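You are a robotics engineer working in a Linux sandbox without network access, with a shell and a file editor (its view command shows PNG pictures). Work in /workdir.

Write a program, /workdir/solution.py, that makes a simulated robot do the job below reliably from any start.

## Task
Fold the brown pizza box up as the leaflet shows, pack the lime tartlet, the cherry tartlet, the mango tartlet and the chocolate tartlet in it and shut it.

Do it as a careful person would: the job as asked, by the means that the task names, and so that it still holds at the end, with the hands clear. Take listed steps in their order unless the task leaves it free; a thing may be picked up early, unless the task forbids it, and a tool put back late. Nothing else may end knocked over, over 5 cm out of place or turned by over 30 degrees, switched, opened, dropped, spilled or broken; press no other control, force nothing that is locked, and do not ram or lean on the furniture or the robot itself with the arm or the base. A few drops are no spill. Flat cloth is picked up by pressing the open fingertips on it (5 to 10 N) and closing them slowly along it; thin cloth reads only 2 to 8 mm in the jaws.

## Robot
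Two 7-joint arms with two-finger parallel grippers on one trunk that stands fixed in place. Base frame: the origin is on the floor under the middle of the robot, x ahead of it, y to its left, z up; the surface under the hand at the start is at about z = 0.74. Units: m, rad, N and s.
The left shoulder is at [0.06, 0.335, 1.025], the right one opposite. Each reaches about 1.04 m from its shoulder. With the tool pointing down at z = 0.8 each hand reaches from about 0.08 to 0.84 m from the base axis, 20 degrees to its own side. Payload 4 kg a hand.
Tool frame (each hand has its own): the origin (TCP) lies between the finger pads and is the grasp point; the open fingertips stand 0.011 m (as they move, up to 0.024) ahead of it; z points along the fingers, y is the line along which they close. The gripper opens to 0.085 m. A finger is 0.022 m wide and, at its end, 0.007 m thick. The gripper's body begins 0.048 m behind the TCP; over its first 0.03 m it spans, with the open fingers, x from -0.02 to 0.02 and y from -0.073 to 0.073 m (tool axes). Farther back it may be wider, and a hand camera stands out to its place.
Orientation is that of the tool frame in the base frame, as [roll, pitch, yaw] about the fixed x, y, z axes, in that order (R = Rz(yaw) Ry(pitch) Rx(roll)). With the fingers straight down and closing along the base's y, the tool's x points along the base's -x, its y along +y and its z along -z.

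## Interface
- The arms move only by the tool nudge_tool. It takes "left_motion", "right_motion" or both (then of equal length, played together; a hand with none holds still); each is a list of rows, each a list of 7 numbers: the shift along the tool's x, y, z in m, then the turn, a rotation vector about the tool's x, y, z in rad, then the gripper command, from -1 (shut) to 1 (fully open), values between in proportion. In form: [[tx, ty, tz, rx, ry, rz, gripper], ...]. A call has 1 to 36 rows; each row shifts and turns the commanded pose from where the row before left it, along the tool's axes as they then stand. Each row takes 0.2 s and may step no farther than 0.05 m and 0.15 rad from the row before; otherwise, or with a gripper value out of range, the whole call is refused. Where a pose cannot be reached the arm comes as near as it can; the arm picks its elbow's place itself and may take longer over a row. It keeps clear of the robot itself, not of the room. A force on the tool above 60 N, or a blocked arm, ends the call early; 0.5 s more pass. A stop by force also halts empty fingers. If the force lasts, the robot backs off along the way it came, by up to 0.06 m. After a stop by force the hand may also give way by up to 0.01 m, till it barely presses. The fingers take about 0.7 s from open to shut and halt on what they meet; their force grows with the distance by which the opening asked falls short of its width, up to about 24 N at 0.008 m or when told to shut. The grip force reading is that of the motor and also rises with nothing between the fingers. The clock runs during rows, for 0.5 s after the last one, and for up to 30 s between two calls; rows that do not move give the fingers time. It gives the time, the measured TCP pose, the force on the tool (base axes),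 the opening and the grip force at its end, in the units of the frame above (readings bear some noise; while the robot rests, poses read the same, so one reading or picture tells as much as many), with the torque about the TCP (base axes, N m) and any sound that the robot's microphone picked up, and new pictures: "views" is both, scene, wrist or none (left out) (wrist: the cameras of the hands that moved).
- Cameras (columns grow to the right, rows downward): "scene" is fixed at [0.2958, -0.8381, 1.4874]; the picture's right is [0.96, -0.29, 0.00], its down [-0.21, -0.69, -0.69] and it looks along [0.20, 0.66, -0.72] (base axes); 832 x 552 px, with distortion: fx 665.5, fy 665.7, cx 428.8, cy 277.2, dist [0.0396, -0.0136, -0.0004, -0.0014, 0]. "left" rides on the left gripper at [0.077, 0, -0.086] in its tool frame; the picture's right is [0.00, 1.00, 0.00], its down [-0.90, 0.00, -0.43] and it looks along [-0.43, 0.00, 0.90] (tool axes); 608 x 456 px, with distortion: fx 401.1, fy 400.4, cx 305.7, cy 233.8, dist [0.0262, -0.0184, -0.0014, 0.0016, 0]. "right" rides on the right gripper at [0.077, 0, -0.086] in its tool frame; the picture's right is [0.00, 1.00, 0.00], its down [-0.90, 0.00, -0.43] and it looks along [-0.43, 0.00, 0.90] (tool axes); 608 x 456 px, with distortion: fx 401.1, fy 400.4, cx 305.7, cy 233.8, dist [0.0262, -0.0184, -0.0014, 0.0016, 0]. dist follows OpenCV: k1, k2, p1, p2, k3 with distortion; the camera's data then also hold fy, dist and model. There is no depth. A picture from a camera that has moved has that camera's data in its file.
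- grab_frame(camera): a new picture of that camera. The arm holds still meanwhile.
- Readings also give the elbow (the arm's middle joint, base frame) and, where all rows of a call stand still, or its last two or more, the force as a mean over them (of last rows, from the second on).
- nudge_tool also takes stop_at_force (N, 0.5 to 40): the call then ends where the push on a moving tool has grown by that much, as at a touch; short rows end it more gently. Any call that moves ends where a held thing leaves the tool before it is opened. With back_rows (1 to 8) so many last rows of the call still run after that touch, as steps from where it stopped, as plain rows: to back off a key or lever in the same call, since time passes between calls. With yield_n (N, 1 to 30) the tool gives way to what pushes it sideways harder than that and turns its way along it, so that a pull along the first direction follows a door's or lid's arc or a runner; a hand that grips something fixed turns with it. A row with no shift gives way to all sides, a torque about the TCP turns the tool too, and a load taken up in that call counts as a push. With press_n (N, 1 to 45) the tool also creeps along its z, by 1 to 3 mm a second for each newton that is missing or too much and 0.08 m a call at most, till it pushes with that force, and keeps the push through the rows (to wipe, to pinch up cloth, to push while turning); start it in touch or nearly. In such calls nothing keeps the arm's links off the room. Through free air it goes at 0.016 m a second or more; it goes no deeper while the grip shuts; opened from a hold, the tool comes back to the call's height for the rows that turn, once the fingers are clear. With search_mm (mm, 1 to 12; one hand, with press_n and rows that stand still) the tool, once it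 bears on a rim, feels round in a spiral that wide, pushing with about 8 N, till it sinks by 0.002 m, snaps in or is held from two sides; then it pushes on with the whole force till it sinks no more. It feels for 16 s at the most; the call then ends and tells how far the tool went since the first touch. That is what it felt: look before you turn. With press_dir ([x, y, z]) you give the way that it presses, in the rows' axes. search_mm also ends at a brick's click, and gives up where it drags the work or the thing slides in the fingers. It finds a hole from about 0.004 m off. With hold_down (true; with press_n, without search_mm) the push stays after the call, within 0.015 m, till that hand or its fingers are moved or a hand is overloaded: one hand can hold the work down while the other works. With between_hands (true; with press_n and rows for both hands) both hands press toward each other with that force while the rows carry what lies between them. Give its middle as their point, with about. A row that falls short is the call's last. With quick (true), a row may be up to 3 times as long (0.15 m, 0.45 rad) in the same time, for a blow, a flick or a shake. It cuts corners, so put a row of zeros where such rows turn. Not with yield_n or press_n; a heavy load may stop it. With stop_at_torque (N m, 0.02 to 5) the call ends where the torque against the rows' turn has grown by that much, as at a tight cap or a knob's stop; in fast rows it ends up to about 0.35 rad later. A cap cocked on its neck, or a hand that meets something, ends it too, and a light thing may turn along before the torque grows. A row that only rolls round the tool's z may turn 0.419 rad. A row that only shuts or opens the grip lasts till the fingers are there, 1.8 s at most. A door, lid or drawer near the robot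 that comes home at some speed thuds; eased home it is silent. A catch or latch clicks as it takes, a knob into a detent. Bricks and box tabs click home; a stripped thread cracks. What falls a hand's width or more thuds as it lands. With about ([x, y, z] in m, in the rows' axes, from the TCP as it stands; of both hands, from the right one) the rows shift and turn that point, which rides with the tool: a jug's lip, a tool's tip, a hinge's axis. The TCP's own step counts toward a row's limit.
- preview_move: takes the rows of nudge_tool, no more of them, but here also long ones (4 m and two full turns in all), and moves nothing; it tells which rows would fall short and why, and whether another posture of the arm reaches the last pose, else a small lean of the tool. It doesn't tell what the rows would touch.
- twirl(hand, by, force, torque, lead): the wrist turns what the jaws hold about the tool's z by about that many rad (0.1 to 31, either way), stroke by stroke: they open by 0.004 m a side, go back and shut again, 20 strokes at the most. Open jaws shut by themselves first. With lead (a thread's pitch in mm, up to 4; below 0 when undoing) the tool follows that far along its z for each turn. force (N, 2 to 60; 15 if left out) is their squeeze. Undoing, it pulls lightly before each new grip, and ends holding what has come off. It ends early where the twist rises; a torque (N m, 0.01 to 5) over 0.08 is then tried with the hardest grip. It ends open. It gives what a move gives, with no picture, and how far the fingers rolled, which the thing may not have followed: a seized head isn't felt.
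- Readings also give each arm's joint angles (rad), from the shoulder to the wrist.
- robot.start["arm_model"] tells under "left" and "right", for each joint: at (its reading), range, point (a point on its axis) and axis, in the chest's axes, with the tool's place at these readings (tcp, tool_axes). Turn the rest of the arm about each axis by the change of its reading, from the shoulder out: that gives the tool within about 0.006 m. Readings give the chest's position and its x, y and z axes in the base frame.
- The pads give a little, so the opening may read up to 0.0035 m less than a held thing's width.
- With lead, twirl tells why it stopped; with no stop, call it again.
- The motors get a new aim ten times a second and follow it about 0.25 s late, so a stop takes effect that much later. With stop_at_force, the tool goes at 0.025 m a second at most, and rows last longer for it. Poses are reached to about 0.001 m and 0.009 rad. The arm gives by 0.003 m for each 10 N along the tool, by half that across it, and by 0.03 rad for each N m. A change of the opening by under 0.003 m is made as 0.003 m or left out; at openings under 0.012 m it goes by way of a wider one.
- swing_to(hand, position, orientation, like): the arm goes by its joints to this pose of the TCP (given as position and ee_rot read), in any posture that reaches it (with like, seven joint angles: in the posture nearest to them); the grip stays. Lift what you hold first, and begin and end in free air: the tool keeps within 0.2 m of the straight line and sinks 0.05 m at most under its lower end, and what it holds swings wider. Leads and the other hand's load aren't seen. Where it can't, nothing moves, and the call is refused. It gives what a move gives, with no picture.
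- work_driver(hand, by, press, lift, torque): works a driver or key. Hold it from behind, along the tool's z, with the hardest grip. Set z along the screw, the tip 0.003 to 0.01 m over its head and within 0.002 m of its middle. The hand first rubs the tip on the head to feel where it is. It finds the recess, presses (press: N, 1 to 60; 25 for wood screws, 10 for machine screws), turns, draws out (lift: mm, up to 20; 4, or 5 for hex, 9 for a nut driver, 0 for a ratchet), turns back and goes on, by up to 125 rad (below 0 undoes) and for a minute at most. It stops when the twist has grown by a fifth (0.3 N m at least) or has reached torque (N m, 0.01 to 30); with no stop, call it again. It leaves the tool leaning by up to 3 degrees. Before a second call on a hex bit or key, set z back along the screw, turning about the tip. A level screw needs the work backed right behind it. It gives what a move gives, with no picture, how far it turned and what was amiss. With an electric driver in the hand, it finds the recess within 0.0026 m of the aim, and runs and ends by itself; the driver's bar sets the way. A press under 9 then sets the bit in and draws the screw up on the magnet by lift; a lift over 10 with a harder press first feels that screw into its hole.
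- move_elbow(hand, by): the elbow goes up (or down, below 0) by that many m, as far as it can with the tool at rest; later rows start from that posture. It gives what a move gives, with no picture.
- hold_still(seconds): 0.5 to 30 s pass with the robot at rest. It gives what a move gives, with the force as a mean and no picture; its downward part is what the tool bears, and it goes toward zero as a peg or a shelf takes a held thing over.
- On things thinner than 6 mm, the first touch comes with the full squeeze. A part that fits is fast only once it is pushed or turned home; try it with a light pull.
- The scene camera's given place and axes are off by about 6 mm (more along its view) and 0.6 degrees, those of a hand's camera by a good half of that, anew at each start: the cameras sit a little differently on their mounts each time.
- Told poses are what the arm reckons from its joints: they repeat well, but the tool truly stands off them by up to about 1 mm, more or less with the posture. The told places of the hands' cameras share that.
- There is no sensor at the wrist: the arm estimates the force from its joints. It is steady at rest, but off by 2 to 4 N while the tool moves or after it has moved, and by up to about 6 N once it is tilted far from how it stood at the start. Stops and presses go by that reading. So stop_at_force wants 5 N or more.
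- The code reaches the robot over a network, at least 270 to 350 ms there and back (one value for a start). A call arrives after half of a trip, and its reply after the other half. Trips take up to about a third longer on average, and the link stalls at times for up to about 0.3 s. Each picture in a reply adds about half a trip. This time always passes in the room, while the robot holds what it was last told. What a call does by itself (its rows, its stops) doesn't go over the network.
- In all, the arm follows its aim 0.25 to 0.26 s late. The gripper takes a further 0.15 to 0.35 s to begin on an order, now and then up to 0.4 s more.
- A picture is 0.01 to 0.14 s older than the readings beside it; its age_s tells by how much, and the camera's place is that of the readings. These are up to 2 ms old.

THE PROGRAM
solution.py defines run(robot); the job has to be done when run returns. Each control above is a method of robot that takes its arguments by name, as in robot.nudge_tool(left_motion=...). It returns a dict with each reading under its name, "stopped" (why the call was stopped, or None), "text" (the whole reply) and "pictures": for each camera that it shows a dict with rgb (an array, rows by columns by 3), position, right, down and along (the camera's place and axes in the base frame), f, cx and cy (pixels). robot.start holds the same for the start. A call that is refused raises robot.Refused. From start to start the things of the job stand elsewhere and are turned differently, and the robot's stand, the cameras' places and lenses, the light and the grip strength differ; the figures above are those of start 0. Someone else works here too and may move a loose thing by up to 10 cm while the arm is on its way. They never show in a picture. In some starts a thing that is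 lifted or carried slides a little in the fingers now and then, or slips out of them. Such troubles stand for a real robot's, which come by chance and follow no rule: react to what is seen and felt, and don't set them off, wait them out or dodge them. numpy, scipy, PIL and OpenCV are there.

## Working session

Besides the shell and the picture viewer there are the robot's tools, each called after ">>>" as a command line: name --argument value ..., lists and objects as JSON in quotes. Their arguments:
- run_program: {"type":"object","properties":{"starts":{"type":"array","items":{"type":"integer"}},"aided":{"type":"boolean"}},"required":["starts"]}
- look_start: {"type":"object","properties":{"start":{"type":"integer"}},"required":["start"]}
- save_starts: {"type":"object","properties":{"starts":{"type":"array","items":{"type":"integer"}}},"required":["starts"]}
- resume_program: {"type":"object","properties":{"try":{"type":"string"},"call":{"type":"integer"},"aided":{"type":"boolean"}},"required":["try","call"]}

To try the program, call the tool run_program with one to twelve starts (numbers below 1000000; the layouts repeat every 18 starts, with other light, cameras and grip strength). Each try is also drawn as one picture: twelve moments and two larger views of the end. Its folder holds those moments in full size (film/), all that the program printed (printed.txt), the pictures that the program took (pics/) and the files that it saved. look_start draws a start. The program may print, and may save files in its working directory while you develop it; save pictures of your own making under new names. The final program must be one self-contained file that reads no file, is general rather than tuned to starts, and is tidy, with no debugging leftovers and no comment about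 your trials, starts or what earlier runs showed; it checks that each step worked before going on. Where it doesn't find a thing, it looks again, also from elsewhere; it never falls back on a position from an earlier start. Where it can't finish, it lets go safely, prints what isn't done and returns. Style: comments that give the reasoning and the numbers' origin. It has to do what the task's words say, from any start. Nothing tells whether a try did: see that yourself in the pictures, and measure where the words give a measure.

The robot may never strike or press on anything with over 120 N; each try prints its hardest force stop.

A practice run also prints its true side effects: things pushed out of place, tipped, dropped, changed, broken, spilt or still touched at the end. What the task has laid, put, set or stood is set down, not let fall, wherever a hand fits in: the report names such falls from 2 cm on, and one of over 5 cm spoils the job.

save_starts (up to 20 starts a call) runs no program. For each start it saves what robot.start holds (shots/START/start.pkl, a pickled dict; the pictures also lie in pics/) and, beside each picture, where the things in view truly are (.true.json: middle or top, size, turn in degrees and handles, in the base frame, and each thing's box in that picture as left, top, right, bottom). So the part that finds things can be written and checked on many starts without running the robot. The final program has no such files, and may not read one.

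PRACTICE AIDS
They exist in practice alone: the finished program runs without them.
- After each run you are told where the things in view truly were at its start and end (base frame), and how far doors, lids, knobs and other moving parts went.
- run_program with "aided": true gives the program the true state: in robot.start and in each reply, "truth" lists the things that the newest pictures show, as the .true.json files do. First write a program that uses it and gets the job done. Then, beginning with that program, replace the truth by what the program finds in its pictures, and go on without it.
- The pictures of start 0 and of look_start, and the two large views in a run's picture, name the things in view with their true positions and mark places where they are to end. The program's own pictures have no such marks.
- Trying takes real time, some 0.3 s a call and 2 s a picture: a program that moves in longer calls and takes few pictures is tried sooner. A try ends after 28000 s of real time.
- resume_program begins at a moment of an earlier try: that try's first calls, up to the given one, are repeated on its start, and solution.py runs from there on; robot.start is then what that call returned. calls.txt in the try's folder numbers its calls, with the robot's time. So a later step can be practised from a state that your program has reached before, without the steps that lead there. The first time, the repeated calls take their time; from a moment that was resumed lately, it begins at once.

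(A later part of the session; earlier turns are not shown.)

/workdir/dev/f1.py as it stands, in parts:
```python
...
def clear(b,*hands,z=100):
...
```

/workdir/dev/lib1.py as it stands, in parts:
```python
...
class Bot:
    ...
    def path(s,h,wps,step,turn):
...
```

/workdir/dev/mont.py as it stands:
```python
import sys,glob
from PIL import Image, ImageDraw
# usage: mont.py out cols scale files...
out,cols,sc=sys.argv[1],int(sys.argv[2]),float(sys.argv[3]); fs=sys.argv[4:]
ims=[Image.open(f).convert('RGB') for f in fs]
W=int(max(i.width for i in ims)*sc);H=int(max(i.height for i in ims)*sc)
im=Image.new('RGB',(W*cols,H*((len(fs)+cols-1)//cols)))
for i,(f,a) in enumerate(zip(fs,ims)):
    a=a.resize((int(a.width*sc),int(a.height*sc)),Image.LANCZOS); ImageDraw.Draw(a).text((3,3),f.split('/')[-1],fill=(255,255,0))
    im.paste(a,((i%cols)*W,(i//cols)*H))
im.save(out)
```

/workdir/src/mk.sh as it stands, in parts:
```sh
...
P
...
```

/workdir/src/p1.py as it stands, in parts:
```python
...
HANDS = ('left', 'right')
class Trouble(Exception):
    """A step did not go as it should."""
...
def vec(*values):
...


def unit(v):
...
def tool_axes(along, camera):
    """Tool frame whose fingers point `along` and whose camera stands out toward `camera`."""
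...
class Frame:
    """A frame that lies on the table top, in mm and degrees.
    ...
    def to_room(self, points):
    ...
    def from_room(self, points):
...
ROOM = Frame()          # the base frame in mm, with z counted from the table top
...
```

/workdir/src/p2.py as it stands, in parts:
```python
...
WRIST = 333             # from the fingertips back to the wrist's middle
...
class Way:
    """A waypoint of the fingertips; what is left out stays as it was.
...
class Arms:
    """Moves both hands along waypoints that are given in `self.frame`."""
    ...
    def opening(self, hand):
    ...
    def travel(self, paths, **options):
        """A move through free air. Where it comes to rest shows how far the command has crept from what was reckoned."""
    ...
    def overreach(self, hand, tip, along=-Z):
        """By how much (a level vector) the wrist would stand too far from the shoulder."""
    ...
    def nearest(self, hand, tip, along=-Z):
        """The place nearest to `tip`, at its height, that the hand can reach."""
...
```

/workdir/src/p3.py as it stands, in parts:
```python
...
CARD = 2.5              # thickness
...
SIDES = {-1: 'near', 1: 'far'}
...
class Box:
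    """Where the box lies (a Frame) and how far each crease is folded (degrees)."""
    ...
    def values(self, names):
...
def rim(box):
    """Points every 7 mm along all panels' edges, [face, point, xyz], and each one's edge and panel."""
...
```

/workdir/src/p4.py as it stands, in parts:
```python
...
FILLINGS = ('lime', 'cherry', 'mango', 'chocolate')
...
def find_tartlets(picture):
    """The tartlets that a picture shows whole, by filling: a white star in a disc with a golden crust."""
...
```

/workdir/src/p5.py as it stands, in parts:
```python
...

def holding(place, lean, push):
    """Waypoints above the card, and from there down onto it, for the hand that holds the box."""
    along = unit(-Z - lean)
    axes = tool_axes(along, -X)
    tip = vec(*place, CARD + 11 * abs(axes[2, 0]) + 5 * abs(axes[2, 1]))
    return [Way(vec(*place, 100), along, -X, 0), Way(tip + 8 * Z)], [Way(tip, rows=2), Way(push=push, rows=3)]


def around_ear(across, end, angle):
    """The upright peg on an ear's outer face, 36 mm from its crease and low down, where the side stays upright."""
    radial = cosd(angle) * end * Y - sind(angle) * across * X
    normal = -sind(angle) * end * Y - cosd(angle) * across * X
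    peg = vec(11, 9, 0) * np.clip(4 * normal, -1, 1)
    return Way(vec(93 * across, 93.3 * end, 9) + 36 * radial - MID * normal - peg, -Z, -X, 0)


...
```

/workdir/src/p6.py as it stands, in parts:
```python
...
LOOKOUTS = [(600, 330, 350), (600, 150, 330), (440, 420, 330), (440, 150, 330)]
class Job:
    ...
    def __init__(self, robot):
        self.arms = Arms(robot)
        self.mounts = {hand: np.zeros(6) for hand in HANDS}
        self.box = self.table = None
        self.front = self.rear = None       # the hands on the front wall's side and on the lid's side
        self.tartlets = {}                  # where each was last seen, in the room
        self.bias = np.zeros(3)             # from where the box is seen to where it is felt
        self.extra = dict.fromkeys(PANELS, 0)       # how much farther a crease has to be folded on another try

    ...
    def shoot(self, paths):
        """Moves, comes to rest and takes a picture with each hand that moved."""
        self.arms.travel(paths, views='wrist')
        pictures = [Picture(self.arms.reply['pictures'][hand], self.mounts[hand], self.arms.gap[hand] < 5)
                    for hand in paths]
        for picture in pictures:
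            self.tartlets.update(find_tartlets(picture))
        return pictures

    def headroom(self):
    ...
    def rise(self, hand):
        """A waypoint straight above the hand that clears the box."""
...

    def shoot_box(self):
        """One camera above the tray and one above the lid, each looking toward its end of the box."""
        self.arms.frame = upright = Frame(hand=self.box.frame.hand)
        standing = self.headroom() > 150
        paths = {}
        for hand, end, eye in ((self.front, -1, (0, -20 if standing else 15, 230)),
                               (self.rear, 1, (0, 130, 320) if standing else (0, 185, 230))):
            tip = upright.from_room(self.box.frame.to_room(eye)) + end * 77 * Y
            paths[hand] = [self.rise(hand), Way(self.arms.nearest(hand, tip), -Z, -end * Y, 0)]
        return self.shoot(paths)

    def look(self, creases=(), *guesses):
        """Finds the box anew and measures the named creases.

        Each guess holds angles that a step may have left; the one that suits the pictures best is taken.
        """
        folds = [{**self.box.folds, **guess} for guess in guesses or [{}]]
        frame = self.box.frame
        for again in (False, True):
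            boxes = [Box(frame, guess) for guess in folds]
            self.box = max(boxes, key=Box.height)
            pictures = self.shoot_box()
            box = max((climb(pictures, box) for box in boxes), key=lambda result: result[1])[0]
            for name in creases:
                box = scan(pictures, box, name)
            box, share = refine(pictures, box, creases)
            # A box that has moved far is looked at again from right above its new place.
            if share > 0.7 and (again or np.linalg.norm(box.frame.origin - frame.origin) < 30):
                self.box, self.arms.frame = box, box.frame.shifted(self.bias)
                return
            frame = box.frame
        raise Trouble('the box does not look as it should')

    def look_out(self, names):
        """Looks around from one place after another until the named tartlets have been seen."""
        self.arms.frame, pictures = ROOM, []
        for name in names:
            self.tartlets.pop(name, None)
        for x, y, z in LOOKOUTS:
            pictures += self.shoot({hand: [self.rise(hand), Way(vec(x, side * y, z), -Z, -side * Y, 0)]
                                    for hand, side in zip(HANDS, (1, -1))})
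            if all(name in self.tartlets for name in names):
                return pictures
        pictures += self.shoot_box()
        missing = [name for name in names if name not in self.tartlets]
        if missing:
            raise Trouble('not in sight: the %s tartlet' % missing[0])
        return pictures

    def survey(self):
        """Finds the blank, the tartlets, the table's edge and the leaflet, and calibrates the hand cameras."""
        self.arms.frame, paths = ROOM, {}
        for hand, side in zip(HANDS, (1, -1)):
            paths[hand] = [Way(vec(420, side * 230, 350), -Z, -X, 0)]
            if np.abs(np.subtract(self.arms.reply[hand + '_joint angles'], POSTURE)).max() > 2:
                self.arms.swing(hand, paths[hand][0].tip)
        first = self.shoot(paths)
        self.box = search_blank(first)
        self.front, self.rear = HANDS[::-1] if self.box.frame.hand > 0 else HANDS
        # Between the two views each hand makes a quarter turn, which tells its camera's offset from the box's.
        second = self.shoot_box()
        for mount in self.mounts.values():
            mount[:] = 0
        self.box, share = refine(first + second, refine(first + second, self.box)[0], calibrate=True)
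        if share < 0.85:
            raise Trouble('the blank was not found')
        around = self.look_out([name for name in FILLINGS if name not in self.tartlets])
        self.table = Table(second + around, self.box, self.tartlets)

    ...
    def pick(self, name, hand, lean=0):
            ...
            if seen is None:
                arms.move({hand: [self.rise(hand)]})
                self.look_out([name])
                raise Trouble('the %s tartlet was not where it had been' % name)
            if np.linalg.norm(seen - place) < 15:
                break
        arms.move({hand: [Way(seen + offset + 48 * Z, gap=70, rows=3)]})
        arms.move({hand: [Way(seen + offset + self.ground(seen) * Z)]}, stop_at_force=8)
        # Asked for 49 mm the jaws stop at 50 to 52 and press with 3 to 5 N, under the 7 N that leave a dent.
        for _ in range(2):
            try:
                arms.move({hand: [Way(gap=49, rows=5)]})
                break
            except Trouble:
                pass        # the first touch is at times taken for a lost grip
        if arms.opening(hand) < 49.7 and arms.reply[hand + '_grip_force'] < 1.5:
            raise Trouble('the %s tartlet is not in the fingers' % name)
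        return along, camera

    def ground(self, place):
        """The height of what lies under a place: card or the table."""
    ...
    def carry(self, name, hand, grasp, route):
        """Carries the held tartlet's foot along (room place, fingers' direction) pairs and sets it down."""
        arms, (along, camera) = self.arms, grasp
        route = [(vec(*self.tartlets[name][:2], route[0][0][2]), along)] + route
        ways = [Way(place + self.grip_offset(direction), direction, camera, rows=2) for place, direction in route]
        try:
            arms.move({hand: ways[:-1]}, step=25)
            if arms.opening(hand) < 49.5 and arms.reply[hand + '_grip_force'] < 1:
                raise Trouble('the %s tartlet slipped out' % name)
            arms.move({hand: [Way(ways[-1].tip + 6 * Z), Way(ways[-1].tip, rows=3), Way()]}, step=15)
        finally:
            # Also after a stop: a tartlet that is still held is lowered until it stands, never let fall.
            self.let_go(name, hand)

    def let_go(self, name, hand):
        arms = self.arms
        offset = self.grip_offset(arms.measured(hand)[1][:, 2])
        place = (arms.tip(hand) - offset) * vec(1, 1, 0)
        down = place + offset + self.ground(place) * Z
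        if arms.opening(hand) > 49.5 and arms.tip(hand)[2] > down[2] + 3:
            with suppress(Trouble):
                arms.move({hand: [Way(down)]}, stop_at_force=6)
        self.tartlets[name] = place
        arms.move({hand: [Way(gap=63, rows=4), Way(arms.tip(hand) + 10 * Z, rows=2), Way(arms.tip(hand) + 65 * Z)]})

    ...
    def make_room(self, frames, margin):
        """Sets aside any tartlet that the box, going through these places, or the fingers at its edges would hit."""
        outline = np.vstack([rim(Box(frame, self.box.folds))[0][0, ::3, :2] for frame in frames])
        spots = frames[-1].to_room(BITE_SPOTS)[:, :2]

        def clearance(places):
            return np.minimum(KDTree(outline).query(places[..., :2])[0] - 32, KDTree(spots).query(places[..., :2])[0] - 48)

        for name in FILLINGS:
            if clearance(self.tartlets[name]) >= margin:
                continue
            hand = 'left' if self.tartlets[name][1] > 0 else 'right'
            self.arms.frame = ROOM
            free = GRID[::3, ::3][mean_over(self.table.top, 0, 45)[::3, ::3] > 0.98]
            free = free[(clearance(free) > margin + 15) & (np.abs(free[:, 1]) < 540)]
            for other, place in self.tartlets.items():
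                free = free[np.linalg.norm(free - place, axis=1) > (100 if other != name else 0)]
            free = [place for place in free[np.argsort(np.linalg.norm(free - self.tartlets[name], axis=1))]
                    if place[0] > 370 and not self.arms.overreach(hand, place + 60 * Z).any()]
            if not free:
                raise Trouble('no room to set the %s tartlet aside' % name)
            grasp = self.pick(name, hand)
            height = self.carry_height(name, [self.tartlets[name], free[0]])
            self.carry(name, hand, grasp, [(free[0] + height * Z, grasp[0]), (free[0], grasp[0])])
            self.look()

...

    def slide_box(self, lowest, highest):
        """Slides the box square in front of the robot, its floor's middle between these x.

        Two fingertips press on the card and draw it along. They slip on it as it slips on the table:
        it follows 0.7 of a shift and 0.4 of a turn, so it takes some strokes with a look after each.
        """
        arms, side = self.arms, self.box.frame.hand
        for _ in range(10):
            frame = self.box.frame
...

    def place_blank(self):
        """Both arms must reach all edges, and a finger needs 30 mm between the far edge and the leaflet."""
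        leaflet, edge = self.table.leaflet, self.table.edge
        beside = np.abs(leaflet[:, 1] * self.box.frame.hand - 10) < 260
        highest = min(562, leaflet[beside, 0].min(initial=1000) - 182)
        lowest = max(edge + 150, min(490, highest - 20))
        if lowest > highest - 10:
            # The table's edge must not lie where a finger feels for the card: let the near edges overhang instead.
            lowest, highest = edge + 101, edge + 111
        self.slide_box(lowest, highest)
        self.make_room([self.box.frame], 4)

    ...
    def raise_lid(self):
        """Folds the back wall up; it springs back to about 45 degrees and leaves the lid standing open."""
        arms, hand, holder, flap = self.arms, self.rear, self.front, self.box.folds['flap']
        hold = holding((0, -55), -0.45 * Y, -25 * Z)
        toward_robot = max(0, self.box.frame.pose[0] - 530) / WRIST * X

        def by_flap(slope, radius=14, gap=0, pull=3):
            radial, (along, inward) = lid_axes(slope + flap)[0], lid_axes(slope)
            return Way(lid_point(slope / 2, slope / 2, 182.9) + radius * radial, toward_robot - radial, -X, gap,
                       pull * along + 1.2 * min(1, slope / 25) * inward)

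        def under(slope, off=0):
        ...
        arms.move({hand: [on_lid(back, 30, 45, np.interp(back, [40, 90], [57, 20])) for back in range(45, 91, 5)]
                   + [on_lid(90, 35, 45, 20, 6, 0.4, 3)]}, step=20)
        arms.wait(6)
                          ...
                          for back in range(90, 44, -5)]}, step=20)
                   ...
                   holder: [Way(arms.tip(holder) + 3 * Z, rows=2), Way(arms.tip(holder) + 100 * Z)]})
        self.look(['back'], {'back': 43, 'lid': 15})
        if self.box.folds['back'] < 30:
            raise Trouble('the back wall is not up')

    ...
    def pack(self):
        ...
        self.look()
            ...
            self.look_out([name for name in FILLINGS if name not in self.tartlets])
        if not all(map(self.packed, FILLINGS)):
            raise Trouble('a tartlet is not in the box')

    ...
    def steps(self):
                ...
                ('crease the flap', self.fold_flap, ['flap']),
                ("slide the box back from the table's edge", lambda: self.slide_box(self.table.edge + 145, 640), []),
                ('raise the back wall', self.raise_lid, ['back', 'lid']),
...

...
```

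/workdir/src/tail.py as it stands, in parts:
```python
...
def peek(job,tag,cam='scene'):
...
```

View /tmp/m.png

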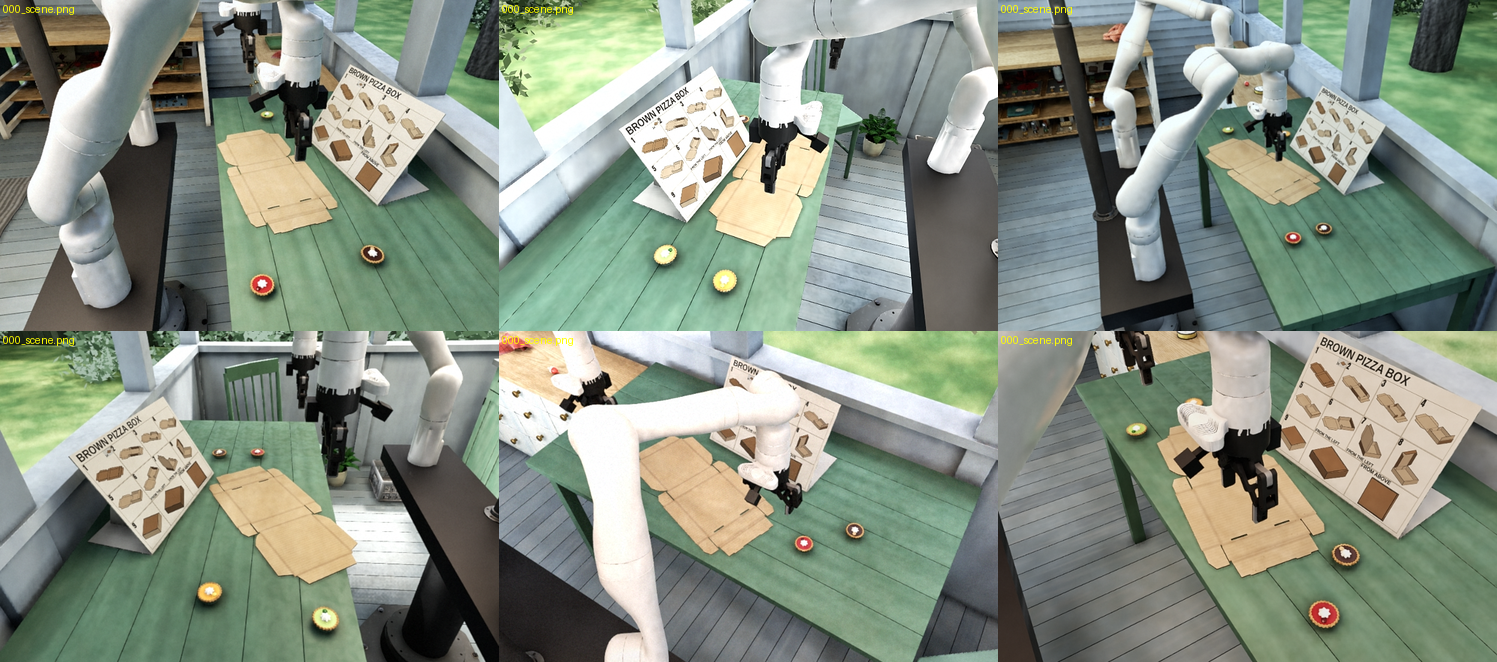

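```bash
cd /workdir; tail -22 runs/067_start3/log.txt | cut -c1-220; ls runs/067_start3/pics | tail -24; ls runs/067_start4/pics | tail -14
```

```text
[176] 636s shoot<pick:664 l[760.7 268.5  66.9] F[ 0.4 -0.8 -1.1] g84.7/0.1 r[ 430.4 -430.2  260.8] F[-0.2  0.1 -1. ] g63.2/0.1
[177] 638s pick<pack_one:795 l[762.3 268.4  54.5] F[-0.2 -1.1 -1.3] g70.0/0.1 r[ 430.4 -430.2  260.8] F[-0.3  0.1 -0.9] g63.2/0.1
[178] 641s pick<pack_one:796 l[762.  268.8   6.8] F[-1.7 -1.1 -0.4] g70.0/0.1 r[ 430.4 -430.2  260.8] F[-0.3  0.2 -0.8] g63.2/0.1
[179] 642s pick<pack_one:800 l[761.9 269.    7.1] F[-0.9 -0.5 -0.5] g51.3/5.7 r[ 430.4 -430.2  260.8] F[-0.1  0.1 -0.9] g63.2/0.0
[180] 650s carry<pack_one:820 l[547.8 -62.   60.5] F[-0.1 -0.5 -0.5] g51.3/5.6 r[ 430.4 -430.2  260.9] F[-0.4 -0.4 -0.3] g63.2/0.1
[181] 652s carry<pack_one:823 l[548.1 -62.    7.9] F[-0.3 -0.8 -0.5] g51.3/5.5 r[ 430.4 -430.2  260.8] F[-0.4 -0.3 -0.3] g63.2/0.1
[182] 655s let_go<carry:837 l[546.8 -60.9  72.3] F[-0.9 -1.  -0.9] g63.2/0.0 r[ 430.5 -430.2  260.8] F[-0.5 -0.5 -0.3] g63.2/0.1
[183] 660s shoot<shoot_box:664 l[583.4 103.9 318.9] F[ 1.1  0.4 -0.8] r[ 579.3 -199.6  229.3] F[ 0.2 -0.6 -1.7]
[183]   refine 0.70 [ 580.6 -102.6   -0.9] {}
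[184] 662s shoot<shoot_box:664 l[582.3 104.3 319.8] F[ 0.8  0.3 -0.8] r[ 579.8 -199.8  229.8] F[-0.2 -0.1 -2.4]
[184]   refine 0.72 [ 581.2 -102.5   -1.4] {}
[184]   LOOK box[ 581.2 -102.5   -1.4] err[-1.8  1.5] yaw-1.0 bias-1.4 | fw=89.4 iw=84.4 lfe=89.5 llw=93.3 ls=89.7 l=36.9 lf=66.5 rlw=94.7 rs=89.7 wt=94.6
[185] 666s shoot<look_out:664 l[600.7 328.6 350.8] F[ 1.8 -0.5 -0.3] r[ 600.8 -329.6  350.1] F[ 0.4 -1.1 -2.8]
[186] 670s shoot<look_out:664 l[599.2 149.5 329.4] F[ 0.   0.1 -0.1] r[ 598.6 -150.7  330.1] F[-1.   0.7 -1. ]
[187] 674s shoot<look_out:664 l[440.4 420.2 330. ] F[ 0.3 -0.9  0. ] r[ 441.3 -421.4  331.2] F[-0.3  0.  -0.4]
[188] 679s shoot<look_out:664 l[439.1 151.1 329.5] F[ 0.7 -0.8 -0.3] r[ 438.9 -149.6  328.8] F[ 1.  -0.8 -0.8]
[189] 682s shoot<shoot_box:664 l[584.1 104.4 319.8] F[ 1.4 -1.9 -0.7] r[ 580.1 -199.5  229.6] F[ 0.6  0.1 -0.1]
[189]   trouble: not in sight: the lime tartlet
[190] 684s withdraw<attempt:230 l[584.  104.5 319.8] F[ 1.3 -1.9 -0.5] r[ 580.6 -199.4  229.6] F[ 0.7 -0.8 -0.5]
[191] 686s shoot<shoot_box:664 l[584.  104.5 319.8] F[ 1.3 -1.4 -0.2] r[ 581.3 -199.1  230.2] F[-0.5  0.  -1.2]
[191]   refine 0.71 [ 580.9 -102.6   -1. ] {}
[191]   LOOK box[ 580.9 -102.6   -1. ] err[-2.1  1.4] yaw-1.0 bias-1.4 | fw=89.4 iw=84.4 lfe=89.5 llw=93.3 ls=89.7 l=36.9 lf=66.5 rlw=94.7 rs=89.7 wt=94.6
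227_left.json
227_left.png
227_right.json
227_right.png
228_left.json
228_left.png
228_right.json
228_right.png
229_left.json
229_left.png
229_right.json
229_right.png
230_left.json
230_left.png
230_right.json
230_right.png
231_left.json
231_left.png
231_right.json
231_right.png
233_left.json
233_left.png
233_right.json
233_right.png
242_right.json
242_right.png
243_left.json
243_left.png
243_right.json
243_right.png
245_left.json
245_left.png
245_right.json
245_right.png
246_left.json
246_left.png
246_right.json
246_right.png
```

```bash
cd /workdir; ls runs/067_start3/pics | grep png | tail -22 | tr '\n' ' '; python3 dev/mont.py /tmp/m.png 2 1 runs/067_start3/pics/231_{left,right}.png runs/067_start4/pics/246_{left,right}.png
```

```text
189_left.png 189_right.png 191_left.png 200_right.png 208_right.png 217_left.png 225_left.png 225_right.png 226_left.png 226_right.png 227_left.png 227_right.png 228_left.png 228_right.png 229_left.png 229_right.png 230_left.png 230_right.png 231_left.png 231_right.png 233_left.png 233_right.png 
```

View /tmp/m.png

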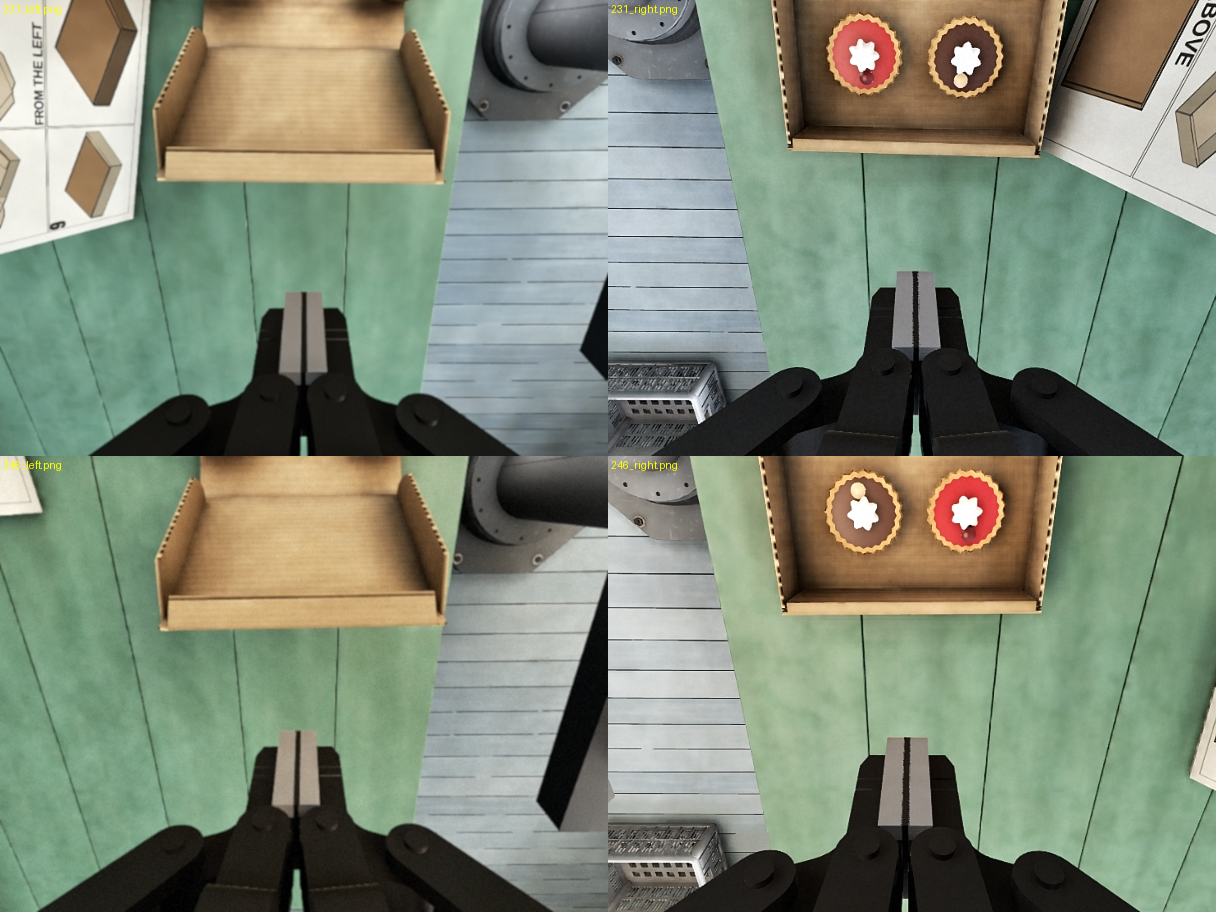

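```bash
cd /workdir; cat dev/tips.py | head -30; grep -n "def hold_path" -A6 dev/f1.py dev/lib1.py; sed -n 126,137p runs/056_start1/calls.txt | cut -c1-300
```

```text
import sys,json,numpy as np
exec(open('/workdir/dev/lib1.py').read()); exec(open('/workdir/dev/arms.py').read())
d='runs/'+sys.argv[1]; a,z=int(sys.argv[2]),int(sys.argv[3])
calls={round(float(l.split()[1]),1):int(l.split()[0]) for l in open(d+'/calls.txt') if l.split()[0].isdigit()}
arm={h:Arm(ARMS,h) for h in('left','right')}
for s in map(json.loads,open(d+'/state.jsonl')):
    c=calls[min(calls,key=lambda t:abs(t-s['t']))]
    if a<=c<=z:
        B=Box({'box':s['box']}); o=f'{c}'
        for h in arm:
            p,R,_,_=arm[h].fk(np.array(s['q'][h])); cp,cR=map(np.array,s['cmd'][h])
            o+=f" |{h[0]} fk{B.inv(p+R[:,2]*0.0238)} cmd{B.inv(cp+cR[:,2]*0.0238)}"
        print(o)
dev/f1.py:10:def hold_path(at,lean,cam,f):
dev/f1.py-11-    z=unit(-Z-lean); R=frame(z,cam); up=11*abs(R[2,0])+5*abs(R[2,1])
dev/f1.py-12-    return [W(A(*at,90),z,cam,0),W(A(*at,2.6+up+8))],[W(A(*at,2.6+up),n=2),W(f=f,n=3)]
dev/f1.py-13-def clear(b,*hands,z=100):
dev/f1.py-14-    b.go(**{h:[W(A(*b.tip(h)[:2],b.tip(h)[2]+3),n=2),W(A(*b.tip(h)[:2],z))] for h in hands})
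dev/f1.py-15-def lift(b,p,h,hg,cam,hold,N=21,Ty=6,rises=(3,25)):
dev/f1.py-16-    u=hg.u; deg=lambda mm: np.degrees(np.arcsin(mm/hg.L))
126 376.2 s nudge_tool
127 378.6 s nudge_tool
128 378.9 s grab_frame
129 383.6 s nudge_tool
130 383.9 s grab_frame
131 388.9 s hold_still
132 394.4 s nudge_tool
133 394.7 s grab_frame
134 402.5 s nudge_tool
135 402.8 s grab_frame
136 406.5 s nudge_tool
137 406.8 s grab_frame
```

```bash
cd /workdir; python3 dev/tips.py 056_start1 125 140
```

```text
126 |l fk[ -0.9 341.3  42. ] cmd[  0.  341.7  42. ] |r fk[  0.3 -55.9  17.2] cmd[  0.  -55.   12.7]
127 |l fk[ -0.9 324.2  16.4] cmd[ -0.  328.6  14. ] |r fk[  0.7 -56.6  13.7] cmd[ -4.8 -56.8  -8.4]
129 |l fk[  0.1 206.4 201.6] cmd[  0.5 204.6 200.8] |r fk[  1.4 -57.5  13.1] cmd[ -4.8 -56.8  -8.4]
132 |l fk[  0.  307.2 140.1] cmd[  0.  306.6 140.1] |r fk[  1.3 -57.   13.1] cmd[ -4.8 -56.8  -8.4]
134 |l fk[ -0.9 151.   63.5] cmd[  0.1 150.6  64. ] |r fk[  2.3 -58.9  13.2] cmd[ -4.8 -56.8  -8.4]
136 |l fk[-0.2 75.1 80.2] cmd[-1.  75.4 79.2] |r fk[  2.4 -57.2  13.4] cmd[ -4.8 -56.8  -8.4]
139 |l fk[  0.2 155.6  63.6] cmd[ -0.  155.3  63.1] |r fk[  2.  -58.   13.2] cmd[ -4.8 -56.8  -8.4]
140 |l fk[  0.8 287.1 205.5] cmd[ -0.1 286.2 203.7] |r fk[  2.  -58.   13.2] cmd[ -4.8 -56.8  -8.4]
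```

```bash
cd /workdir; cp -r src src_bak6; python3 - <<'E'
import re
p=open('src/p6.py').read()
def sub(a,b,cnt=1):
    global p
    assert p.count(a)>=1,a
    p=p.replace(a,b,cnt)
def between(a,b,new):
    global p
    i=p.index(a); j=p.index(b,i); p=p[:i]+new+p[j:]

sub("""        self.tartlets = {}                  # where each was last seen, in the room
""","""        self.tartlets = {}                  # where each was last seen or set down, in the room
        self.sighted = set()                # those that have been seen since they were last asked for
""")
sub("""        for picture in pictures:
            self.tartlets.update(find_tartlets(picture))
        return pictures
""","""        for found in map(find_tartlets, pictures):
            self.tartlets.update(found)
            self.sighted.update(found)
        return pictures
""")
between("    def shoot_box(self):","    def look(self",'''    def shoot_box(self):
        """One camera above the tray and one above the lid, each looking toward its end of the box.

        When the lid stands up, the front hand stays outside and tilts to look in, which shows the whole floor.
        """
        self.arms.frame = upright = Frame(hand=self.box.frame.hand)
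        standing = self.headroom() > 150
        views = (((-130, 240, 0.55), (207, 320, 0)) if standing else ((-62, 230, 0), (262, 230, 0)))
        paths = {}
        for hand, camera, (y, z, tilt) in zip((self.front, self.rear), (Y, -Y), views):
            tip, along = upright.from_room(self.box.frame.to_room((0, y, z))), -Z + tilt * Y
            paths[hand] = [self.rise(hand), Way(self.arms.nearest(hand, tip, along), along, camera, 0)]
        return self.shoot(paths)

''')
between("    def look_out(self, names):","    def survey(self):",'''    def look_out(self, names):
        """Looks around from one place after another until the named tartlets have been seen."""
        self.arms.frame, pictures = ROOM, []
        self.sighted -= set(names)
        for x, y, z in LOOKOUTS:
            pictures += self.shoot({hand: [self.rise(hand), Way(vec(x, side * y, z), -Z, -side * Y, 0)]
                                    for hand, side in zip(HANDS, (1, -1))})
            if self.sighted.issuperset(names):
                return pictures
        pictures += self.shoot_box()
        if not self.sighted.issuperset(names):
            raise Trouble('not in sight: the %s tartlet' % min(set(names) - self.sighted))
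        return pictures

''')
between("        # Asked for 49 mm the jaws","        return along, camera\n",'''        # The fluted rim is 51 to 55 mm across and the grip grows by 2 N a mm, while 7 N leave a dent. So the
        # jaws ask for less step by step; as they skip steps under 3 mm, each one starts from a wider opening.
        for gap in (51.5, 50, 48.5, 47):
            with suppress(Trouble):     # the first touch is at times taken for a lost grip
                arms.move({hand: [Way(gap=gap + 5, rows=4)]})
            with suppress(Trouble):
                arms.move({hand: [Way(gap=gap, rows=4)]})
            if self.gripping(hand, 2.5):
                return along, camera
        raise Trouble('the %s tartlet is not in the fingers' % name)

    def gripping(self, hand, force=1.0):
        return 45 < self.arms.opening(hand) < 56 and self.arms.reply[hand + '_grip_force'] >= force
''')
sub("""        return self.arms.reply""","""        return self.arms.reply""",0) if False else None
sub("""force
        return along, camera
""","force\n")
sub("if arms.opening(hand) < 49.5 and arms.reply[hand + '_grip_force'] < 1:","if not self.gripping(hand):")
sub("if arms.opening(hand) > 49.5 and arms.tip(hand)[2] > down[2] + 3:","if self.gripping(hand) and arms.tip(hand)[2] > down[2] + 3:")
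sub("""        outline = np.vstack([rim(Box(frame, self.box.folds))[0][0, ::3, :2] for frame in frames])
""","""        pegs = [place + 8 * out for across in SIDES for place, out, _ in in_nooks(across)]
        outline = np.vstack([np.vstack([rim(Box(frame, self.box.folds))[0][0, ::3], frame.to_room(pegs)])[:, :2]
                             for frame in frames])
""")
between("    def slide_box(self, lowest, highest):","    def place_blank(self):",'''    def slide_box(self, lowest, highest, choices):
        """Slides the box square in front of the robot, its floor's middle between these x.

        Both pegs take their places against the card, in the best of the `choices`, and move as one.
        """
        arms, side = self.arms, self.box.frame.hand
        hands = (self.front, self.rear)

        def course():
            x, y, _ = pose = self.box.frame.pose
            inset = min((highest - lowest) / 2, 15)
            goal = vec(np.clip(x, lowest + inset, highest - inset), side * np.clip(side * y, -105, -75), 0)
            return [Frame(*between, side) for between in np.linspace(pose, goal, 9)]

        def leeway(pegs):
            """The pegs must stay on the table and off the leaflet, and should be in reach when upright."""
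            tips = [(hand, frame.to_room(peg[0])) for frame in frames for hand, peg in zip(hands, pegs)]
            return min(min(tip[0] - self.table.edge, np.linalg.norm(self.table.leaflet - tip, axis=1).min(initial=99) - 20,
                           30 - np.linalg.norm(arms.overreach(hand, tip)) / 4) for hand, tip in tips)

        def ways(hand, peg):
            place, out, push = peg

            def at(frame, off=0, height=0, force=0 * Z, rows=1):
                tip = frame.to_room(place + off * out)
                along = unit(arms.overreach(hand, tip) - WRIST * Z)
                tip = arms.nearest(hand, tip + (height + 11 * np.hypot(*along[:2])) * Z, along)
                return Way(tip, along, frame.axes @ -X, 0, frame.axes @ force, rows)

            first, last, down = frames[0], frames[-1], push * Z
            return ([self.rise(hand), at(first, 9, 100)],
                    [at(first, 9, 10), at(first, 9, 0, down, 3), Way(), at(first, 0, 0, push, 4), Way()]
                    + [at(frame, 0, 0, push, rows) for frame in frames[1:]]
                    + [Way(rows=2), at(last, 4, 0, down, 2), at(last, 4, 6, rows=2), at(last, 4, 70)])

        for _ in range(4):
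            x, y, yaw = self.box.frame.pose
            if lowest <= x <= highest and -120 <= side * y <= -60 and abs(yaw) < 2:
                return
            self.make_room(course()[1:], 8)
            arms.frame, frames = ROOM, course()
            pegs = max(choices, key=leeway)
            rows = 1 + int(max(np.linalg.norm(frames[1].to_room(peg[0]) - frames[0].to_room(peg[0])) for peg in pegs) / 8)
            paths = {hand: ways(hand, peg) for hand, peg in zip(hands, pegs)}
            arms.travel({hand: path[0] for hand, path in paths.items()})
            arms.move({hand: path[1] for hand, path in paths.items()})
            self.box = Box(frames[-1], self.box.folds)
            self.look()
        raise Trouble('the box does not slide into place')

''')
sub("        self.slide_box(lowest, highest)\n","        self.slide_box(lowest, highest, [in_nooks(across) for across in SIDES])\n")
sub("lambda: self.slide_box(self.table.edge + 145, 640)","lambda: self.slide_box(self.table.edge + 145, 640, [INSIDE_FAR_WALLS])")
sub("hold = holding((0, -55), -0.45 * Y, -25 * Z)","# The holder stands well inside, or the tray would tip over its front edge, and leans away from the lid.\n        hold = holding((0, -35), -0.58 * Y, -25 * Z, Y)")
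sub("self.look(['back'], {'back': 43, 'lid': 15})\n        if self.box.folds['back'] < 30:","self.look(['back', 'lid'], {'back': 43, 'lid': 15}, {'back': 30, 'lid': 37}, {'back': 8, 'lid': 10})\n        if self.box.folds['back'] + self.box.folds['lid'] < 45:")
between("        for name in FILLINGS:\n            del self.tartlets[name]","        if not all(map(self.packed, FILLINGS)):\n            raise",'''        self.sighted.clear()
        self.look()
        if len(self.sighted) < len(FILLINGS):
            self.look_out(set(FILLINGS) - self.sighted)
''')
open('src/p6.py','w').write(p)

p=open('src/p5.py').read()
between("def holding(place","def around_ear",'''def holding(place, lean, push, camera=-X):
    """Waypoints above the card, and from there down onto it, for the hand that holds the box."""
    along = unit(-Z - lean)
    axes = tool_axes(along, camera)
    tip = vec(*place, CARD + 11 * abs(axes[2, 0]) + 5 * abs(axes[2, 1]))
    return [Way(vec(*place, 100), along, camera, 0), Way(tip + 8 * Z)], [Way(tip, rows=2), Way(push=push, rows=3)]


def in_nooks(across):
    """Two pegs that cage the flat blank; for each its place, its way out of that, and its push.

    One stands in the corner between a front ear and the inner wall, the other one in the notch between
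    the opposite back ear and its wing. They press lightly on the table, so as not to ride over the card.
    """
    toward = unit(vec(-217 * across, 307, 0))
    return ((vec(99.3 * across, -157, 0), vec(0.7 * across, -0.7, 0), 2 * toward - 5 * Z),
            (vec(-118 * across, 150.3, 0), vec(-1.4 * across, 0.6, 0), -2 * toward - 5 * Z))


# The same for pushing the folded box away from the robot, by its far side and its far wing.
INSIDE_FAR_WALLS = ((vec(79, -20, 12), -1.5 * X, 0 * Z), (vec(73, 243, 12), -1.5 * X, 0 * Z))


''')
open('src/p5.py','w').write(p)
E
cat >> src/tail.py <<'E'
def trace(*fns):
    _move=Arms.move
    def move(self,paths,step=30,**o):
        f=sys._getframe(1); n=max(map(len,paths.values()))
        if f.f_code.co_name not in fns or o: return _move(self,paths,step,**o)
        if len(paths)>1: _move(self,paths,step); peek(self.robot.job,f'L{f.f_lineno}'); return
        (h,w),=paths.items(); k=2 if n<14 else 3
        if n>16: k=9
        for i in range(0,n,k): _move(self,{h:w[i:i+k]},step); peek(self.robot.job,f'L{f.f_lineno}.{i}')
    Arms.move=move
E
grep -n "def gripping" -B12 -A6 src/p6.py; src/mk.sh dev
```

```text
163-        arms.move({hand: [Way(seen + offset + self.ground(seen) * Z)]}, stop_at_force=8)
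164-        # The fluted rim is 51 to 55 mm across and the grip grows by 2 N a mm, while 7 N leave a dent. So the
165-        # jaws ask for less step by step; as they skip steps under 3 mm, each one starts from a wider opening.
166-        for gap in (51.5, 50, 48.5, 47):
167-            with suppress(Trouble):     # the first touch is at times taken for a lost grip
168-                arms.move({hand: [Way(gap=gap + 5, rows=4)]})
169-            with suppress(Trouble):
170-                arms.move({hand: [Way(gap=gap, rows=4)]})
171-            if self.gripping(hand, 2.5):
172-                return along, camera
173-        raise Trouble('the %s tartlet is not in the fingers' % name)
174-
175:    def gripping(self, hand, force=1.0):
176-        return 45 < self.arms.opening(hand) < 56 and self.arms.reply[hand + '_grip_force'] >= force
177-
178-    def ground(self, place):
179-        """The height of what lies under a place: card or the table."""
180-        x, y, _ = self.box.frame.from_room(place)
181-        flat = self.box.folds['back'] < 10
```

```bash
cd /workdir; src/mk.sh dev "trace('raise_lid','shut'); TRIES=2"
```

```text
(no output)
```

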